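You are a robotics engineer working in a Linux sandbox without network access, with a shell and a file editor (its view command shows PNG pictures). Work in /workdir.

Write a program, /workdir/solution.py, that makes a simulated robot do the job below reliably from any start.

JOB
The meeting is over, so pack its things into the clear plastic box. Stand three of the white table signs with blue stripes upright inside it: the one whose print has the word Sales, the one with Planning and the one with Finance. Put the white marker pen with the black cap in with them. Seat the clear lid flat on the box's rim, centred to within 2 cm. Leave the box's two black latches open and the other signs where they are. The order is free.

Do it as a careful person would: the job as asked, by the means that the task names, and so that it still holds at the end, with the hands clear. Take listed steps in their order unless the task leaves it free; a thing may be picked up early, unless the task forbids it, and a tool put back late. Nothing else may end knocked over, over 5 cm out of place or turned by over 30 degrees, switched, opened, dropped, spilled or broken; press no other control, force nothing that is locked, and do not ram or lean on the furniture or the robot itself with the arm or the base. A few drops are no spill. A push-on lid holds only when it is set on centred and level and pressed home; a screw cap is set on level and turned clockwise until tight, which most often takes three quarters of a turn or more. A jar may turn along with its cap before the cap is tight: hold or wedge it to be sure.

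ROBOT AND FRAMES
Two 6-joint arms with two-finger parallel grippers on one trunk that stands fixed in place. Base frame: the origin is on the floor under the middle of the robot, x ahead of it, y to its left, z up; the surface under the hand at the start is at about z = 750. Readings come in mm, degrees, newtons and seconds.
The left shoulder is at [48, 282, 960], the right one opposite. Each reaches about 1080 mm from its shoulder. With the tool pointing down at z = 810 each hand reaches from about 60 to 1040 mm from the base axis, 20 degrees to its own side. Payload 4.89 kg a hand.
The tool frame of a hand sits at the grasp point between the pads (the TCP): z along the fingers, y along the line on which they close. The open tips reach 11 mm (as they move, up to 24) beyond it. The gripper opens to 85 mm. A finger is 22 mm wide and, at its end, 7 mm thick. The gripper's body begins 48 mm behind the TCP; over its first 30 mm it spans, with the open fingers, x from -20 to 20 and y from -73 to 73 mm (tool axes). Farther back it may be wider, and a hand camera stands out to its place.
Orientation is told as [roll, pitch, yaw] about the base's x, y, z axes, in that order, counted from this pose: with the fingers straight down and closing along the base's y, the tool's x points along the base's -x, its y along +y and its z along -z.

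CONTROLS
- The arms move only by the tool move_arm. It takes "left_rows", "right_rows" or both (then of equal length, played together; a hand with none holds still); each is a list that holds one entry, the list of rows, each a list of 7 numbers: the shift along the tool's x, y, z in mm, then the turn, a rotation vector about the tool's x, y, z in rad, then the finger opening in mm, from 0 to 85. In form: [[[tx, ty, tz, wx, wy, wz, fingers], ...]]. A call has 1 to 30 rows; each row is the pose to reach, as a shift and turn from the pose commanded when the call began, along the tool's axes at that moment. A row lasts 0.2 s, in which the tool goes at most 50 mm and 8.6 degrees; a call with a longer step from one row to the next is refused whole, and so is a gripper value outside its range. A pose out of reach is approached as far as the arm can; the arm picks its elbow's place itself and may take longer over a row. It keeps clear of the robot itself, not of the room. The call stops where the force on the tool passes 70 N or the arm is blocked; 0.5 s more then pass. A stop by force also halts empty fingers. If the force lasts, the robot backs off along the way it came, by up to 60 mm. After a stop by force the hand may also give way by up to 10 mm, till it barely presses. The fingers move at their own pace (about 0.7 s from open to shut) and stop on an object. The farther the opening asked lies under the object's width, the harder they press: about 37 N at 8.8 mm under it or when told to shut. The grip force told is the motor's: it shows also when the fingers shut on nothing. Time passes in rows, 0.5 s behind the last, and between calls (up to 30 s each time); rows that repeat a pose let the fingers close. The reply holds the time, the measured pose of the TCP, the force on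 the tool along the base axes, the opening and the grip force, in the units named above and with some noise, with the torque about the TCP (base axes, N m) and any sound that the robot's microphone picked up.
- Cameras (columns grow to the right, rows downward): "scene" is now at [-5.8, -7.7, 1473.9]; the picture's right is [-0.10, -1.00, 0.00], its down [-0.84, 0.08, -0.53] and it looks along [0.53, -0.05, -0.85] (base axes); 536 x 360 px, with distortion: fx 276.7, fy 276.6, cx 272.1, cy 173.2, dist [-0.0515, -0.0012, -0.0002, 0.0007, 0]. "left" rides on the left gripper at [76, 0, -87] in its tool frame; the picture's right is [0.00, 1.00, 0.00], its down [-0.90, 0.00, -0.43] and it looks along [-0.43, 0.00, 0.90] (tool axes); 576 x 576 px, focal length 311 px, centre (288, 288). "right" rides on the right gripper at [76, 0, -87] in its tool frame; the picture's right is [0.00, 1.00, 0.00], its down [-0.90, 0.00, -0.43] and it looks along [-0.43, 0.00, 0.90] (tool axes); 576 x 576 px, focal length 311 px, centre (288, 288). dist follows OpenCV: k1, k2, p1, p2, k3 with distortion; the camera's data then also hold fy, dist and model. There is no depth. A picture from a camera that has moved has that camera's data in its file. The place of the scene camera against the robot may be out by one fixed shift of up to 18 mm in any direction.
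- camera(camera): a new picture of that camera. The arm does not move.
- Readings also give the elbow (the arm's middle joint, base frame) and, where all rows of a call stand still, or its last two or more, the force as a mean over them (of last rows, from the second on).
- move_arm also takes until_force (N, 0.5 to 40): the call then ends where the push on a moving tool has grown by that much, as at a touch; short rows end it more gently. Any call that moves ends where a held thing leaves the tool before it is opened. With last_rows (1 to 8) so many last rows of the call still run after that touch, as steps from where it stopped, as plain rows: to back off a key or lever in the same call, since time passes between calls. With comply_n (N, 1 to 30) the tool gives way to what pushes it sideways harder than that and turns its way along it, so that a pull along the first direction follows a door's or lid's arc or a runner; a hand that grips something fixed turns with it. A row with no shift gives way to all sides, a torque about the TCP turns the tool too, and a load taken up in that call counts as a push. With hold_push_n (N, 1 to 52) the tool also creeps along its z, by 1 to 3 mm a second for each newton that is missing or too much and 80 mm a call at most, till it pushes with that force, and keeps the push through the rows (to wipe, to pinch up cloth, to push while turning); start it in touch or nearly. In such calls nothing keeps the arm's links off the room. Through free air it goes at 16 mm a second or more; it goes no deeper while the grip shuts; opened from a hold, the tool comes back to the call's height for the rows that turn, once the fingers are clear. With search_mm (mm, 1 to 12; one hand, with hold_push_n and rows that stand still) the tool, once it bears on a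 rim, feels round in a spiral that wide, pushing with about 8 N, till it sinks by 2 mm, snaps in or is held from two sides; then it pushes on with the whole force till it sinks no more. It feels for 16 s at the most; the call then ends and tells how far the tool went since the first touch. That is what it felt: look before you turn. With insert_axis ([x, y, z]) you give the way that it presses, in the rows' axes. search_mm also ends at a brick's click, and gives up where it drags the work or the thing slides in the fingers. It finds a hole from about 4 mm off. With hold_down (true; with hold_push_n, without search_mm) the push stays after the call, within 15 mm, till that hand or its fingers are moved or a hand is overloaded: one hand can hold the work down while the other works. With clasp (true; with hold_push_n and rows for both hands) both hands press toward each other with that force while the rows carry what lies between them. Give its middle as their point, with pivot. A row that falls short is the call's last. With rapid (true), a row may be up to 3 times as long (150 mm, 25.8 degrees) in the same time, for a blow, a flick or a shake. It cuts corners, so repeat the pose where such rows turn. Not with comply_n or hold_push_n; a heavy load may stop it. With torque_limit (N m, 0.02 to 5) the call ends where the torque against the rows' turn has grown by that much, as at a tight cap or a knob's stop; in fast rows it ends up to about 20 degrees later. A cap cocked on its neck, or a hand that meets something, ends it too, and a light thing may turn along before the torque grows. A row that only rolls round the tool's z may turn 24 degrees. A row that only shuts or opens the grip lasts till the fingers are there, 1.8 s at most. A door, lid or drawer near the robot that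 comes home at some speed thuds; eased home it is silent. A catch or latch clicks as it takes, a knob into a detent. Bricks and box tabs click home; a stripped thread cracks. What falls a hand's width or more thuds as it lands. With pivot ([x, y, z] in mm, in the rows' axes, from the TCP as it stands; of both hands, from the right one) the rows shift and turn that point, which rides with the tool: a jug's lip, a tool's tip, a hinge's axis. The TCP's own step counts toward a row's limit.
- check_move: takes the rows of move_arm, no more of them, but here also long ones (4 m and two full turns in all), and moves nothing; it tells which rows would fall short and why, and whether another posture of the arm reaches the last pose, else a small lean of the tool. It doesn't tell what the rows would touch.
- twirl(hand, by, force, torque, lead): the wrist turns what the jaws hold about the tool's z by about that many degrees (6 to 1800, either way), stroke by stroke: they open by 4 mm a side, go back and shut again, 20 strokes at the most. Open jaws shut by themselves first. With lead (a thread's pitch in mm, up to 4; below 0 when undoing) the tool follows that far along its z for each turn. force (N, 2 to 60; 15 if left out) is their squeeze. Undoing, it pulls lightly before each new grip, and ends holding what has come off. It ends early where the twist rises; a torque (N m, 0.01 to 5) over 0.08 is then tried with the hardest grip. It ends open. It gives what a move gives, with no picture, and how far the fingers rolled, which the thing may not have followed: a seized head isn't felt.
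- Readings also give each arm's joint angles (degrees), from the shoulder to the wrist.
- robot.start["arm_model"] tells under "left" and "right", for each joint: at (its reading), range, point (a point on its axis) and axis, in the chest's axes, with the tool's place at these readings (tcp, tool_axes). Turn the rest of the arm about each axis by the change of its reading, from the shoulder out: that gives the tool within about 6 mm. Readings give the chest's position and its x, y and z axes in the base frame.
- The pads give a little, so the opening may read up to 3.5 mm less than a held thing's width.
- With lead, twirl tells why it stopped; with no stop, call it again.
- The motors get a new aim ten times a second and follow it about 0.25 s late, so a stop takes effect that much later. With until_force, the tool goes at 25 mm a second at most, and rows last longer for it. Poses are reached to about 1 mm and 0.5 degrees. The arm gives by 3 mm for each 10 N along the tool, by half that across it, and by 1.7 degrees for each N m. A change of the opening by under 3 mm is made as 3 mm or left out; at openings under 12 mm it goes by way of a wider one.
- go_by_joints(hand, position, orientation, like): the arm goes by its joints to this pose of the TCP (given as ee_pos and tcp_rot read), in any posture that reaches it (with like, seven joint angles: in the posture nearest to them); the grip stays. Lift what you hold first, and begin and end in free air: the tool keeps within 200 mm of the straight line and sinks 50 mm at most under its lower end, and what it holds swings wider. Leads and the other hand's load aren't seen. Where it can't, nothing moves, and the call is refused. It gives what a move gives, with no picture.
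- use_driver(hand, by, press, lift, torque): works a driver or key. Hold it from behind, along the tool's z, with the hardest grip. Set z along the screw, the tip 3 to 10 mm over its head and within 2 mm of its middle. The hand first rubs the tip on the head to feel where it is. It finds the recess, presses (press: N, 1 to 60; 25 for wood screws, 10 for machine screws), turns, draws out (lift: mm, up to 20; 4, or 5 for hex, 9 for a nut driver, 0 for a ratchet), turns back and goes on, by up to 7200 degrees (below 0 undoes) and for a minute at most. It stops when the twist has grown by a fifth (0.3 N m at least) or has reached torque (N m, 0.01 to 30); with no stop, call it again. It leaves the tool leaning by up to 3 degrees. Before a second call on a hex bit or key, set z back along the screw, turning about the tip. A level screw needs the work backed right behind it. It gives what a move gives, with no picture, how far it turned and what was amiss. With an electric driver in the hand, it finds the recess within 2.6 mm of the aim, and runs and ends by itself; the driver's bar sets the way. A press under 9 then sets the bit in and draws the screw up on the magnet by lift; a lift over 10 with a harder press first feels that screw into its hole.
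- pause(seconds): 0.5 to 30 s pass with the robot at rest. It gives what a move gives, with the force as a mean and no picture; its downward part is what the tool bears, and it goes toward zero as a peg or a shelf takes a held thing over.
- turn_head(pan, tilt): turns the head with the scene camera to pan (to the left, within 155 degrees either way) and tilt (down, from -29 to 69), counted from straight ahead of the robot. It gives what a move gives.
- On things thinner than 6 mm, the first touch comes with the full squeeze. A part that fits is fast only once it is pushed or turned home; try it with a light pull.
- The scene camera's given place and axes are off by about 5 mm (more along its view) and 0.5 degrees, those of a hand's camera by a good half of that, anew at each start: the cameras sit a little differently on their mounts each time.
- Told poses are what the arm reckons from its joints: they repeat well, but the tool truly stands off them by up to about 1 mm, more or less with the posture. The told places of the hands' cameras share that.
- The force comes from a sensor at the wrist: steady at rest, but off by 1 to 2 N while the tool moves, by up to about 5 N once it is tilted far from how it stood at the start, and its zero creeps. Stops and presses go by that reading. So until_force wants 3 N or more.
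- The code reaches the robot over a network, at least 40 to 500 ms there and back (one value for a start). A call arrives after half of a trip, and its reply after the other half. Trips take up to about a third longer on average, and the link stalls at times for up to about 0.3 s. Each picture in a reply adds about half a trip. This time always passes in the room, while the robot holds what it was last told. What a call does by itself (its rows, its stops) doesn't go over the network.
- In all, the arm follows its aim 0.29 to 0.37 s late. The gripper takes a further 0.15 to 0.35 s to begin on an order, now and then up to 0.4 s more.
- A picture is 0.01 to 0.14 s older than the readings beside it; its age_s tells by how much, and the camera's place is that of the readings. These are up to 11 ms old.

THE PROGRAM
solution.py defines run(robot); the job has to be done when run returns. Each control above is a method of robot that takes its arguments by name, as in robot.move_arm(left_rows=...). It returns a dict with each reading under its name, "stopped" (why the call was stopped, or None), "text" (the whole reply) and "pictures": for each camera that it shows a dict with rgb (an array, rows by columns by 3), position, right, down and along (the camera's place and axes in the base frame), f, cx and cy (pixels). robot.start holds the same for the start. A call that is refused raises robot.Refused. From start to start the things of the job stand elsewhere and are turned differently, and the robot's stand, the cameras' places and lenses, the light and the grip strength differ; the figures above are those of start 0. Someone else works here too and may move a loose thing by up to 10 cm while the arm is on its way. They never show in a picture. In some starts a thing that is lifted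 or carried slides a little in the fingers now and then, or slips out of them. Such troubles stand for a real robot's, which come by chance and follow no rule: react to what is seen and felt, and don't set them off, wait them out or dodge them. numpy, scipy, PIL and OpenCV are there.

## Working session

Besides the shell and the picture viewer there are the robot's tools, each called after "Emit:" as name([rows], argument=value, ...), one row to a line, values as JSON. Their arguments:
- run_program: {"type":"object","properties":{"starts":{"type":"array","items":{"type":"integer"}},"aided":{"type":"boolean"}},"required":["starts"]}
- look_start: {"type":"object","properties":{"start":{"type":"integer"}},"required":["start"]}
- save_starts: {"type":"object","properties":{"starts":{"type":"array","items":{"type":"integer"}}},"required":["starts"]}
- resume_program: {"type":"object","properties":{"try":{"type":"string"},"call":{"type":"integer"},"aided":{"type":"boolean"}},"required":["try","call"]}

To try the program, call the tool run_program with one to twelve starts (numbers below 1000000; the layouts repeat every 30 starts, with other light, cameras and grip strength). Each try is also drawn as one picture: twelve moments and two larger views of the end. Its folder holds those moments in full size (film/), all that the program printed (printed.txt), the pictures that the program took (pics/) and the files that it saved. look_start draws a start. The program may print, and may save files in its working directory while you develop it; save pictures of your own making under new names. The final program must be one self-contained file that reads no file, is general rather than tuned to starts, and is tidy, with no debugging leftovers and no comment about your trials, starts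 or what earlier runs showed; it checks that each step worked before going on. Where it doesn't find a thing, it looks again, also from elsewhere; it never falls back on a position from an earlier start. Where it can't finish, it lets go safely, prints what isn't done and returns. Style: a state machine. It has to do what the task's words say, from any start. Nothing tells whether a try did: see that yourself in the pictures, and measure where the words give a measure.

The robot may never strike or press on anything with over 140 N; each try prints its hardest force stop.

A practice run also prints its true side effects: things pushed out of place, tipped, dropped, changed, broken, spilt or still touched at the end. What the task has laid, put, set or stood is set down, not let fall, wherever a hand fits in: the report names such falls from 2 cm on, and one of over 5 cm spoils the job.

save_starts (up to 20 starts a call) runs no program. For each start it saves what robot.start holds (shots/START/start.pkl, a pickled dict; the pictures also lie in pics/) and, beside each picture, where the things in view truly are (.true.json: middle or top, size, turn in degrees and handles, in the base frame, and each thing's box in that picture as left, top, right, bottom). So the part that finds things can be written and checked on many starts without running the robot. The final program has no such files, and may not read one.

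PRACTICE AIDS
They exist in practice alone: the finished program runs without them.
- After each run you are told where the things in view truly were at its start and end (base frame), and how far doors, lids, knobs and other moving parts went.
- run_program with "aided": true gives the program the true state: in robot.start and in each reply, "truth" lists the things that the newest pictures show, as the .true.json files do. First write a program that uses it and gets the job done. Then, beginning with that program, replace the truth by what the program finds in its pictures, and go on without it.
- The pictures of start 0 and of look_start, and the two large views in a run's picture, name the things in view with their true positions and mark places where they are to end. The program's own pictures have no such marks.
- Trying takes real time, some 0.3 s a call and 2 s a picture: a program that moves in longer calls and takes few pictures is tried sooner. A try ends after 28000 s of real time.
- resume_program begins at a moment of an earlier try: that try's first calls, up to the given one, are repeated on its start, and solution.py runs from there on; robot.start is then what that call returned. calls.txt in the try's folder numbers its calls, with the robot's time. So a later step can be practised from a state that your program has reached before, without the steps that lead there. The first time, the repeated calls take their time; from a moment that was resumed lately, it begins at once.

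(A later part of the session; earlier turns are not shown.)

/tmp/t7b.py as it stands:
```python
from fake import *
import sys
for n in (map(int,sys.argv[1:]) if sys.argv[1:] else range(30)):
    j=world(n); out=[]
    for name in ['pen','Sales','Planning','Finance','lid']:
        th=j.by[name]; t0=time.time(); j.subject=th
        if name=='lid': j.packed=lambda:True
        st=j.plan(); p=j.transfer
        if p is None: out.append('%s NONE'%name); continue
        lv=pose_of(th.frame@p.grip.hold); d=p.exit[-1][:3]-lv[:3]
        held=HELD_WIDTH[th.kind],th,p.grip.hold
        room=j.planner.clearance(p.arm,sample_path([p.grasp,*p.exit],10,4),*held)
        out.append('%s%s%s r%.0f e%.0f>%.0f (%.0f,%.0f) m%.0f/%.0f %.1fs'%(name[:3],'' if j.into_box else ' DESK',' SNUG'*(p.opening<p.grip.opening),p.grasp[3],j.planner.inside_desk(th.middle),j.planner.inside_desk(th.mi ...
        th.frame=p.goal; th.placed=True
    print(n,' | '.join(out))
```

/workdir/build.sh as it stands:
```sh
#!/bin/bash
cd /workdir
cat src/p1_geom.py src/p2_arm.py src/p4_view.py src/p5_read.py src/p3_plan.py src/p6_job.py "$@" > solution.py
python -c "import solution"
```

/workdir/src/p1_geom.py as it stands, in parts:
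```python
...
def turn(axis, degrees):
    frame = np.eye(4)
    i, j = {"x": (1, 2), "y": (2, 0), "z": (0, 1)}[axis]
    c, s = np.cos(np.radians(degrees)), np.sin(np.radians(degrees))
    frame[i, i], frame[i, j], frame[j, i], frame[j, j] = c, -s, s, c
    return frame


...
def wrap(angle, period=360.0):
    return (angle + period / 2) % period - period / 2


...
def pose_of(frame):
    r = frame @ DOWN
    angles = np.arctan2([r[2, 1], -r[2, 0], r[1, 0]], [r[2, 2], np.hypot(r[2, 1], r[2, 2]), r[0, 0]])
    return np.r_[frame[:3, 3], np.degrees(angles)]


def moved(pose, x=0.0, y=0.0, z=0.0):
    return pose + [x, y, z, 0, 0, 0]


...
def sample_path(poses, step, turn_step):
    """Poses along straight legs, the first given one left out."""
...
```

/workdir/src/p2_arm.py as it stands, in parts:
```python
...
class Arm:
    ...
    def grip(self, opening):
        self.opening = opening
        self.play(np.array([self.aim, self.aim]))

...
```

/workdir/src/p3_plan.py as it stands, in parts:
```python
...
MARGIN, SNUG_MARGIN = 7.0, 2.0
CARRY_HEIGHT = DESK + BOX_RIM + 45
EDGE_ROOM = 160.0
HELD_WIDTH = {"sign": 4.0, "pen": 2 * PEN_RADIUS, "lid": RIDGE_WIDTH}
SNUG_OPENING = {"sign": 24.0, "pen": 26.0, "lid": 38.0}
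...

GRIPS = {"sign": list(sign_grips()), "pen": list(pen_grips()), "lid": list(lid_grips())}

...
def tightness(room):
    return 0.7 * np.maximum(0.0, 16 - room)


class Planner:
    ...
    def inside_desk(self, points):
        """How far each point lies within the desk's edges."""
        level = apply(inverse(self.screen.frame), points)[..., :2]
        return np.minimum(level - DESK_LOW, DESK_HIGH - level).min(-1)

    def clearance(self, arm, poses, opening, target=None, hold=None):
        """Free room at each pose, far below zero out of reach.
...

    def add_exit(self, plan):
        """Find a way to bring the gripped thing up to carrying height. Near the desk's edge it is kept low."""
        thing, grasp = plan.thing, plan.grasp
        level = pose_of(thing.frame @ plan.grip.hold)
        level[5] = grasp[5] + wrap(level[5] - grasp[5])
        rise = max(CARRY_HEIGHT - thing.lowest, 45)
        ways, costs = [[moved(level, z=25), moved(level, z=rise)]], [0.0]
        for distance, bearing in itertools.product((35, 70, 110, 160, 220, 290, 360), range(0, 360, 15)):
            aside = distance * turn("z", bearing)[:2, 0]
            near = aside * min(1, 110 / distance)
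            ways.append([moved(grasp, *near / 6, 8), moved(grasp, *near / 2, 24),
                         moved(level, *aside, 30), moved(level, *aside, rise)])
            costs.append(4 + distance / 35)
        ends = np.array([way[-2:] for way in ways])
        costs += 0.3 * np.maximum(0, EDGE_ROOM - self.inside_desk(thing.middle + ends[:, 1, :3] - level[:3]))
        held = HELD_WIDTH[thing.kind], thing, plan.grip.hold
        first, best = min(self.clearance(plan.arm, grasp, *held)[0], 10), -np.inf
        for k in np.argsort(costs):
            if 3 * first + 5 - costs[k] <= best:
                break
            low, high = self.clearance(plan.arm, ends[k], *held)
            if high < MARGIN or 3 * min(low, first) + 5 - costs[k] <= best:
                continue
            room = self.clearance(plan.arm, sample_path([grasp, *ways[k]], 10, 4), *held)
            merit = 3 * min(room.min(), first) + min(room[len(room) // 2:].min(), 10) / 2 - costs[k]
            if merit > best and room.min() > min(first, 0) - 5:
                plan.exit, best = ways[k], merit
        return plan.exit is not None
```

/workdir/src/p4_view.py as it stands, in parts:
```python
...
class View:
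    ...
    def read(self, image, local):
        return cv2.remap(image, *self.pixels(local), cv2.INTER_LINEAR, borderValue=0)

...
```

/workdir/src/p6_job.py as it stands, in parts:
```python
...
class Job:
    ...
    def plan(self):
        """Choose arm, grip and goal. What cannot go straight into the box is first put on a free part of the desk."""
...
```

```bash
cd /workdir; cat > /tmp/e2.py <<'E'
s=open('src/p3_plan.py').read()
i=s.index('    def add_exit(self, plan):')
s=s[:i]+'''    def add_exit(self, plan):
        """Find a way to bring the gripped thing up to carrying height. Near the desk's edge it is kept low."""
        thing, grasp = plan.thing, plan.grasp
        level = pose_of(thing.frame @ plan.grip.hold)
        level[5] = grasp[5] + wrap(level[5] - grasp[5])
        rise = max(CARRY_HEIGHT - thing.lowest, 45)
        ways, costs = [[moved(level, z=25), moved(level, z=rise)]], [0.0]
        for distance, bearing in itertools.product((35, 70, 110, 160, 220, 290, 360, 430), range(0, 360, 15)):
            aside = distance * turn("z", bearing)[:2, 0]
            for legs in [[aside], [aside * (0, 1), aside]][:1 + int(np.abs(aside).min() > 50)]:
                near = legs[0] * min(1, 110 / np.linalg.norm(legs[0]))
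                ways.append([moved(grasp, *near / 6, 8), moved(grasp, *near / 2, 24),
                             *(moved(level, *leg, LOW_CARRY) for leg in legs), moved(level, *aside, rise)])
                costs.append(3 + len(legs) + distance / 40)
        ends = np.array([way[-2:] for way in ways])
        costs += 0.3 * np.maximum(0, EDGE_ROOM - self.inside_desk(thing.middle + ends[:, 1, :3] - level[:3]))
        held = HELD_WIDTH[thing.kind], thing, plan.grip.hold
        first, best = self.clearance(plan.arm, grasp, *held)[0], np.inf
        for k in np.argsort(costs):
            if costs[k] + 3 * tightness(first) >= best:
                break
            low, high = self.clearance(plan.arm, ends[k], *held)
            if high < MARGIN or costs[k] + 4 * tightness(low) >= best:
                continue
            room = self.clearance(plan.arm, sample_path([grasp, *ways[k]], 10, 4), *held)
            cost = costs[k] + 3 * tightness(room.min()) + tightness(room[len(room) // 2:].min())
            if cost < best and room.min() > min(first, 0) - 5:
                plan.exit, best = ways[k], cost
        return plan.exit is not None
'''
s=s.replace('''EDGE_ROOM = 160.0
''','''LOW_CARRY, EDGE_ROOM = 33.0, 160.0
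''')
open('src/p3_plan.py','w').write(s)
E
./py /tmp/e2.py; ./build.sh dev/trace.py; sed -i "s/(%.0f,%.0f) m/(%.0f,%.0f)%s m/; s/\*d\[:2\],room/*d[:2],'L'*(len(p.exit)==5),room/" /tmp/t7b.py
timeout 570 ./py /tmp/t7b.py
```

```text
0 pen r-8 e242>217 (25,25) m24/18 0.7s | Sal r-18 e66>205 (-139,80) m31/8 2.5s | Pla r0 e171>171 (0,0) m47/45 2.1s | Fin r0 e82>188 (106,-28) m47/19 1.8s | lid r-16 e226>226 (0,0) m28/28 0.2s
1 pen r0 e242>208 (9,34) m23/18 0.9s | Sal r18 e40>153 (-113,113) m13/12 1.0s | Pla r0 e66>115 (-49,49) m32/17 4.4s | Fin r0 e49>159 (110,-191) m59/32 1.8s | lid r-16 e268>268 (0,0) m28/22 0.1s
2 pen r14 e242>208 (-9,34) m12/12 1.4s | Sal r0 e96>166 (-70,0) m21/21 0.3s | Pla r0 e145>145 (0,0) m87/44 0.6s | Fin r0 e52>162 (110,-191)L m44/13 2.8s | lid r-16 e210>210 (0,0) m28/28 0.1s
3 pen r0 e242>242 (0,0) m29/28 0.4s | Sal r18 e55>150 (-95,55) m26/16 1.5s | Pla r0 e117>166 (-49,49) m48/44 1.0s | Fin r0 e103>164 (61,-35) m64/31 1.0s | lid r-16 e209>209 (0,0) m28/28 0.2s
4 pen r-19 e242>242 (0,0) m19/19 0.7s | Sal r0 e100>195 (-95,55)L m29/17 0.6s | Pla r0 e176>176 (0,0) m59/45 1.3s | Fin r0 e57>132 (75,280) m38/19 2.8s | lid r-16 e198>198 (0,0) m28/28 0.1s
5 pen r0 e242>242 (0,0) m23/23 0.4s | Sal r0 e100>178 (-78,78)L m20/15 0.8s | Pla r0 e178>178 (0,0) m59/44 1.3s | Fin r0 e56>236 (180,-312)L m49/12 3.2s | lid r16 e211>211 (0,0) m28/21 0.2s
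6 pen r0 e242>242 (0,0) m29/29 0.4s | Sal r10 e63>112 (-49,-49) m25/17 2.0s | Pla r0 e76>146 (70,0) m68/44 1.4s | Fin r0 e81>191 (110,191)L m54/18 2.1s | lid r-16 e226>226 (0,0) m28/28 0.1s
7 pen r0 e242>242 (0,0) m23/23 0.4s | Sal r-10 e71>184 (-113,-113) m25/17 0.5s | Pla r0 e77>183 (28,106) m45/44 1.1s | Fin r10 e97>97 (0,0) m31/17 4.9s | lid r-16 e176>176 (0,0) m23/20 0.1s
8 pen r-8 e242>242 (0,0) m17/17 0.5s | Sal r-18 e55>150 (-95,55) m26/17 0.6s | Pla r0 e181>181 (0,0) m46/44 0.3s | Fin r0 e57>152 (95,-55) m55/17 1.8s | lid r-16 e226>226 (0,0) m28/28 0.2s
9 pen r-14 e242>242 (0,0) m18/18 0.3s | Sal r0 e78>173 (-95,55) m25/18 0.4s | Pla r0 e161>161 (0,0) m62/44 0.7s | Fin r0 e25>180 (155,-41) m41/14 1.9s | lid r-16 e164>164 (0,0) m28/28 0.1s
10 pen r0 e242>242 (0,0) m23/23 0.3s | Sal r-26 e55>135 (-80,-139) m25/12 1.7s | Pla r0 e206>206 (0,0) m63/45 0.8s | Fin r0 e35>146 (111,415) m47/23 1.7s | lid r16 e175>175 (0,-35) m27/27 0.4s
11 pen r0 e242>242 (0,0) m23/23 0.2s | Sal r10 e43>182 (-139,-80) m8/8 0.3s | Pla r0 e104>165 (35,61) m68/46 0.6s | Fin r0 e89>164 (75,280)L m16/16 2.1s | lid r-16 e226>235 (9,-34) m21/21 0.2s
12 pen r0 e242>242 (0,0) m23/23 0.4s | Sal r-18 e52>165 (-113,-113) m22/22 0.4s | Pla r0 e152>152 (0,0) m55/44 1.0s | Fin r0 e71>164 (93,348)L m36/19 3.2s | lid r-16 e163>163 (0,0) m28/28 0.2s
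13 pen r0 e242>242 (0,0) m23/23 0.3s | Sal r0 e78>173 (-95,55) m25/16 0.4s | Pla r0 e210>210 (0,0) m49/44 1.1s | Fin r0 e72>217 (145,251)L m32/22 2.2s | lid r-16 e175>175 (0,0) m28/26 0.1s
14 pen r0 e242>242 (0,0) m23/23 0.4s | Sal r0 e87>157 (-70,0) m22/22 0.3s | Pla r0 e77>183 (28,106) m62/24 1.0s | Fin r0 e55>214 (180,312)L m51/43 1.8s | lid r-16 e156>156 (0,0) m28/28 0.1s
15 pen r-8 e242>242 (0,0) m17/17 0.8s | Sal r0 e78>173 (-95,55)L m21/17 0.5s | Pla r0 e104>172 (-18,68) m50/44 1.3s | Fin r0 e60>171 (111,415)L m28/28 3.2s | lid r16 e212>247 (35,0) m27/19 0.2s
16 pen r0 e242>242 (0,0) m29/18 0.5s | Sal r0 e126>161 (-35,0) m35/35 0.4s | Pla r0 e130>164 (9,34) m51/45 0.7s | Fin r0 e97>158 (61,35) m37/15 1.7s | lid r-16 e156>156 (0,0) m28/28 0.2s
17 pen r0 e242>242 (0,0) m23/23 0.3s | Sal r0 e78>173 (-95,55) m25/18 0.5s | Pla r0 e102>170 (-18,68) m59/22 1.1s | Fin r-10 e108>108 (0,0) m21/19 2.9s | lid r-16 e172>172 (0,0) m28/28 0.2s
18 pen r0 e242>242 (0,0) m23/23 0.4s | Sal r-18 e56>166 (-110,-191) m24/14 1.3s | Pla r0 e51>157 (106,28) m67/46 1.0s | Fin r0 e60>187 (145,251)L m42/42 2.1s | lid r16 e204>222 (18,-30) m27/27 0.5s
19 pen r0 e242>242 (0,0) m29/29 0.3s | Sal r0 e78>173 (-95,55)L m21/17 0.3s | Pla r0 e122>192 (0,70) m55/45 0.7s | Fin r10 e46>64 (18,-30) m35/16 4.6s | lid r-16 e226>226 (0,0) m28/19 0.1s
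20 pen r0 e242>242 (0,0) m29/29 0.5s | Sal r-10 e80>175 (-95,55)L m21/17 0.3s | Pla r0 e190>190 (0,0) m63/45 0.8s | Fin r-10 e46>191 (145,251)L m21/21 1.3s | lid r-16 e214>196 (-18,-30) m23/23 0.2s
21 pen r-19 e242>242 (0,0) m8/8 1.7s | Sal SNUG r-38 e33>172 (-139,-80) m17/15 1.2s | Pla r0 e154>154 (0,0) m74/45 1.3s | Fin r-10 e80>190 (110,-191)L m26/11 3.8s | lid r-16 e199>199 (0,0) m28/28 0.1s
22 pen r0 e242>242 (0,0) m29/29 0.4s | Sal r0 e98>193 (-95,-55)L m27/17 0.5s | Pla r0 e66>161 (55,95) m63/14 1.4s | Fin r0 e175>175 (0,0) m23/23 1.2s | lid r-16 e207>207 (0,0) m28/28 0.1s
23 pen r0 e242>225 (30,18) m27/18 1.2s | Sal r0 e114>209 (-95,55)L m23/17 1.4s | Pla r0 e184>184 (0,0) m52/44 2.7s | Fin r0 e67>173 (106,28) m67/24 1.2s | lid r-16 e204>204 (0,0) m28/28 0.2s
24 pen r0 e242>242 (0,0) m23/23 0.3s | Sal r-18 e58>136 (-78,78) m23/17 1.1s | Pla r0 e82>188 (106,28) m61/42 0.4s | Fin r0 e62>155 (93,348)L m48/17 2.0s | lid r16 e231>231 (0,0) m28/19 0.2s
25 pen r0 e242>242 (0,0) m23/23 0.3s | Sal r0 e56>162 (-106,-28) m8/8 0.4s | Pla r0 e91>159 (18,68) m54/16 1.3s | Fin r0 e62>175 (113,113)L m48/21 1.7s | lid r-16 e176>176 (0,0) m28/28 0.1s
26 pen r0 e242>242 (0,0) m29/26 0.4s | Sal r-10 e72>142 (-70,0) m27/20 1.0s | Pla r0 e115>164 (-49,49) m46/15 1.3s | Fin r0 e58>168 (110,191) m51/28 1.3s | lid r-16 e232>232 (0,0) m28/28 0.1s
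27 pen r0 e242>242 (0,0) m29/18 0.4s | Sal r0 e115>210 (-95,55)L m39/17 0.9s | Pla r0 e34>164 (160,0) m27/23 1.3s | Fin r0 e70>176 (106,28) m64/38 1.2s | lid r-16 e203>203 (0,0) m28/28 0.2s
28 pen r8 e242>242 (0,0) m17/15 1.5s | Sal r0 e78>173 (-95,55)L m21/17 0.5s | Pla r0 e108>169 (-35,61) m48/44 1.5s | Fin r0 e52>197 (145,251)L m45/14 2.6s | lid r-16 e208>208 (0,0) m28/28 0.1s
29 pen r0 e242>242 (0,0) m23/23 0.3s | Sal r0 e78>173 (-95,55)L m21/17 0.4s | Pla r0 e130>164 (9,34) m34/19 1.2s | Fin r0 e55>227 (180,312)L m44/33 2.9s | lid r-16 e194>194 (0,0) m28/28 0.1s
```

```bash
cd /workdir; cat > /tmp/e3.py <<'E'
s=open('src/p3_plan.py').read()
i=s.index('    def add_exit(self, plan):')
s=s[:i]+'''    def add_exit(self, plan):
        """Find a way to bring the gripped thing up to carrying height. Near the desk's edge it is kept low."""
        thing, grasp = plan.thing, plan.grasp
        level = pose_of(thing.frame @ plan.grip.hold)
        level[5] = grasp[5] + wrap(level[5] - grasp[5])
        rise = max(CARRY_HEIGHT - thing.lowest, 45)
        ways, costs = [[moved(level, z=25), moved(level, z=rise)]], [0.0]
        for legs in SIDE_STEPS:
            near = legs[0] * min(1, 110 / np.linalg.norm(legs[0]))
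            ways.append([moved(grasp, *near / 6, 8), moved(grasp, *near / 2, 24),
                         *(moved(level, *leg, LOW_CARRY) for leg in legs), moved(level, *legs[-1], rise)])
            costs.append(2 + 2 * len(legs) + np.linalg.norm(legs[-1]) / 40)
        ends = np.array([way[-2:] for way in ways])
        costs += 0.3 * np.maximum(0, EDGE_ROOM - self.inside_desk(thing.middle + ends[:, 1, :3] - level[:3]))
        held = HELD_WIDTH[thing.kind], thing, plan.grip.hold
        first, best = self.clearance(plan.arm, grasp, *held)[0], np.inf

        def lack(room):
            return max(0, 12 - np.min(room))

        for k in np.argsort(costs):
            if costs[k] + 3 * lack(first) >= best:
                break
            low, high = self.clearance(plan.arm, ends[k], *held)
            if high < MARGIN or costs[k] + 3 * lack(low) >= best:
                continue
            room = self.clearance(plan.arm, sample_path([grasp, *ways[k]], 10, 4), *held)
            cost = costs[k] + 3 * lack(room) + lack(room[len(room) // 2:])
            if cost < best and room.min() > min(first, 0) - 5:
                plan.exit, best = ways[k], cost
        return plan.exit is not None
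'''
s=s.replace('''GRIPS = {"sign"''','''def side_steps():
    """Level ways, straight or round one corner, to a place at which a thing may be raised."""
    for x, y in itertools.product(range(-140, 141, 35), range(-440, 441, 40)):
        if x or y:
            yield np.array([(x, y)], float)
        if abs(x) > 50 and abs(y) > 100:
            yield np.array([(0, y), (x, y)], float)


SIDE_STEPS = list(side_steps())
GRIPS = {"sign"''')
open('src/p3_plan.py','w').write(s)
E
./py /tmp/e3.py; ./build.sh dev/trace.py
timeout 570 ./py /tmp/t7b.py
```

```text
0 pen r-8 e242>242 (0,0) m22/13 0.7s | Sal r-18 e66>171 (-105,80) m31/10 1.4s | Pla r0 e171>171 (0,0) m47/45 2.1s | Fin r0 e82>187 (105,-40) m46/15 1.8s | lid r-16 e226>226 (0,0) m28/28 0.2s
1 pen r0 e242>228 (-35,0) m25/24 0.9s | Sal r18 e40>180 (-140,160) m13/11 1.0s | Pla r0 e66>146 (140,80) m34/12 5.0s | Fin r0 e49>154 (105,-120) m58/14 1.9s | lid r-16 e268>268 (0,0) m28/22 0.1s
2 pen r14 e242>202 (-35,40) m14/14 1.3s | Sal r0 e96>166 (-70,0) m21/21 0.3s | Pla r0 e145>145 (0,0) m87/44 0.6s | Fin r0 e52>192 (140,-200)L m44/13 2.1s | lid r-16 e210>210 (0,0) m28/28 0.1s
3 pen r0 e242>242 (0,0) m29/28 0.4s | Sal r18 e55>160 (-105,40) m27/14 0.8s | Pla r0 e117>157 (0,40) m47/45 1.0s | Fin r0 e103>173 (70,0) m64/26 1.0s | lid r-16 e209>209 (0,0) m28/28 0.2s
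4 pen r-19 e242>242 (0,0) m19/19 0.7s | Sal r0 e100>170 (-70,-120) m31/13 0.6s | Pla r0 e176>176 (0,0) m59/45 1.3s | Fin r0 e57>162 (105,-280) m41/15 1.9s | lid r-16 e198>198 (0,0) m28/28 0.1s
5 pen r0 e242>242 (0,0) m23/23 0.3s | Sal r0 e100>170 (-70,120)L m20/17 0.8s | Pla r0 e178>178 (0,0) m59/44 1.3s | Fin r0 e56>161 (105,-280) m47/13 1.8s | lid r16 e211>211 (0,0) m28/21 0.2s
6 pen r0 e242>242 (0,0) m29/29 0.5s | Sal r10 e63>168 (-105,-160) m25/13 0.7s | Pla r0 e76>146 (70,0) m68/44 1.4s | Fin r0 e81>186 (105,280) m52/17 1.8s | lid r-16 e226>226 (0,0) m28/28 0.1s
7 pen r0 e242>242 (0,0) m23/23 0.4s | Sal r-10 e71>176 (-105,-120) m24/20 0.5s | Pla r0 e77>157 (0,80) m52/44 1.1s | Fin r10 e97>167 (70,440)L m32/31 4.6s | lid r-16 e176>176 (0,0) m23/20 0.1s
8 pen r-8 e242>242 (0,0) m17/17 0.7s | Sal r-18 e55>160 (-105,0) m30/14 0.3s | Pla r0 e181>181 (0,0) m46/44 0.2s | Fin r0 e57>162 (105,-40) m55/16 1.2s | lid r-16 e226>226 (0,0) m28/28 0.1s
9 pen r-14 e242>242 (0,0) m18/18 0.2s | Sal r0 e78>183 (-105,0) m29/15 0.3s | Pla r0 e161>161 (0,0) m62/44 0.5s | Fin r0 e25>165 (140,0) m41/16 1.3s | lid r-16 e164>164 (0,0) m28/28 0.1s
10 pen r0 e242>242 (0,0) m23/23 0.2s | Sal r-26 e55>125 (-70,-120) m25/12 0.6s | Pla r0 e206>206 (0,0) m63/45 0.6s | Fin r0 e35>175 (140,440) m47/12 1.2s | lid r16 e175>175 (0,-40) m23/23 0.2s
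11 pen r0 e242>242 (0,0) m23/23 0.2s | Sal r10 e43>183 (-140,0) m9/9 0.2s | Pla r0 e104>184 (35,80) m67/36 0.5s | Fin r0 e89>159 (70,320) m15/13 1.0s | lid r-16 e226>226 (0,0) m17/12 0.1s
12 pen r0 e242>242 (0,0) m23/23 0.2s | Sal r-18 e52>192 (-140,-80) m23/14 0.2s | Pla r0 e152>152 (0,0) m55/44 0.6s | Fin r0 e71>176 (105,-240)L m36/12 1.6s | lid r-16 e163>163 (0,0) m28/28 0.1s
13 pen r0 e242>242 (0,0) m23/23 0.3s | Sal r0 e78>183 (-105,0) m29/13 0.3s | Pla r0 e210>210 (0,0) m49/44 1.1s | Fin r0 e72>177 (105,280) m30/14 1.5s | lid r-16 e175>175 (0,0) m28/26 0.1s
14 pen r0 e242>242 (0,0) m23/23 0.2s | Sal r0 e87>192 (-105,0) m25/24 0.3s | Pla r0 e77>157 (0,80) m63/43 1.2s | Fin r0 e55>160 (105,280) m49/16 1.3s | lid r-16 e156>156 (0,0) m28/28 0.1s
15 pen r-8 e242>242 (0,0) m17/17 0.5s | Sal r0 e78>183 (-105,120)L m20/17 0.6s | Pla r0 e104>184 (0,80) m49/34 0.8s | Fin r0 e60>165 (105,400) m27/13 1.6s | lid r16 e212>212 (0,0) m28/14 0.1s
16 pen r0 e242>242 (0,0) m29/18 0.4s | Sal r0 e126>161 (-35,0) m35/35 0.3s | Pla r0 e130>170 (0,40) m51/46 0.6s | Fin r0 e97>167 (70,120) m39/14 1.4s | lid r-16 e156>156 (0,0) m28/28 0.1s
17 pen r0 e242>242 (0,0) m23/23 0.3s | Sal r0 e78>183 (-105,0) m29/14 0.4s | Pla r0 e102>182 (0,80) m58/18 0.9s | Fin r-10 e108>178 (70,-280)L m22/12 2.0s | lid r-16 e172>172 (0,0) m28/28 0.1s
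18 pen r0 e242>242 (0,0) m23/23 0.3s | Sal r-18 e56>161 (-105,-160) m24/16 0.4s | Pla r0 e51>174 (140,40) m67/44 0.8s | Fin r0 e60>165 (105,200) m39/12 1.2s | lid r16 e204>204 (0,0) m28/13 0.1s
19 pen r0 e242>242 (0,0) m29/29 0.3s | Sal r0 e78>183 (-105,120)L m20/14 0.5s | Pla r0 e122>162 (0,40) m56/44 0.7s | Fin r10 e46>116 (70,360) m34/16 3.2s | lid r-16 e226>226 (0,0) m28/19 0.1s
20 pen r0 e242>242 (0,0) m29/29 0.4s | Sal r-10 e80>150 (-70,0) m23/14 0.4s | Pla r0 e190>190 (0,0) m63/45 0.7s | Fin r-10 e46>186 (140,240)L m21/21 1.0s | lid r-16 e214>214 (0,-40) m20/20 0.1s
21 pen r-19 e242>242 (0,0) m8/8 1.1s | Sal SNUG r-38 e33>173 (-140,0) m18/14 0.8s | Pla r0 e154>154 (0,0) m74/45 0.8s | Fin r-10 e80>150 (70,-160)L m26/12 2.1s | lid r-16 e199>199 (0,0) m28/28 0.1s
22 pen r0 e242>242 (0,0) m29/29 0.3s | Sal r0 e98>168 (-70,0) m32/11 0.3s | Pla r0 e66>186 (70,120) m63/12 0.8s | Fin r0 e175>175 (0,0) m23/23 1.0s | lid r-16 e207>207 (0,0) m28/28 0.1s
23 pen r0 e242>242 (0,0) m27/11 1.2s | Sal r0 e114>149 (-35,0) m24/13 1.4s | Pla r0 e184>184 (0,0) m52/44 2.6s | Fin r0 e67>172 (105,0) m66/26 1.2s | lid r-16 e204>204 (0,0) m28/28 0.2s
24 pen r0 e242>242 (0,0) m23/23 0.3s | Sal r-18 e58>163 (-105,40) m24/11 0.5s | Pla r0 e82>182 (105,0) m60/45 0.6s | Fin r0 e62>167 (105,360)L m48/16 2.5s | lid r16 e231>231 (0,0) m28/19 0.2s
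25 pen r0 e242>242 (0,0) m23/23 0.3s | Sal r0 e56>161 (-105,0) m11/11 0.3s | Pla r0 e91>171 (0,80) m53/13 1.1s | Fin r0 e62>167 (105,120) m44/15 1.4s | lid r-16 e176>176 (0,0) m28/28 0.1s
26 pen r0 e242>242 (0,0) m29/26 0.4s | Sal r-10 e72>177 (-105,0) m30/13 0.4s | Pla r0 e115>155 (0,40) m46/21 1.2s | Fin r0 e58>163 (105,120) m52/15 1.0s | lid r-16 e232>232 (0,0) m28/28 0.1s
27 pen r0 e242>242 (0,0) m29/18 0.4s | Sal r0 e115>150 (-35,0) m32/18 0.8s | Pla r0 e34>164 (140,0) m27/23 1.1s | Fin r0 e70>175 (105,0) m62/34 1.0s | lid r-16 e203>203 (0,0) m28/28 0.1s
28 pen r8 e242>242 (0,0) m17/15 1.3s | Sal r0 e78>183 (-105,160) m23/14 0.6s | Pla r0 e108>177 (-70,80) m45/42 1.3s | Fin r0 e52>157 (105,280) m43/23 1.7s | lid r-16 e208>208 (0,0) m28/28 0.1s
29 pen r0 e242>242 (0,0) m23/23 0.3s | Sal r0 e78>183 (-105,40) m25/12 0.3s | Pla r0 e130>170 (0,40) m36/16 1.0s | Fin r0 e55>160 (105,280) m50/13 1.7s | lid r-16 e194>194 (0,0) m28/28 0.1s
```

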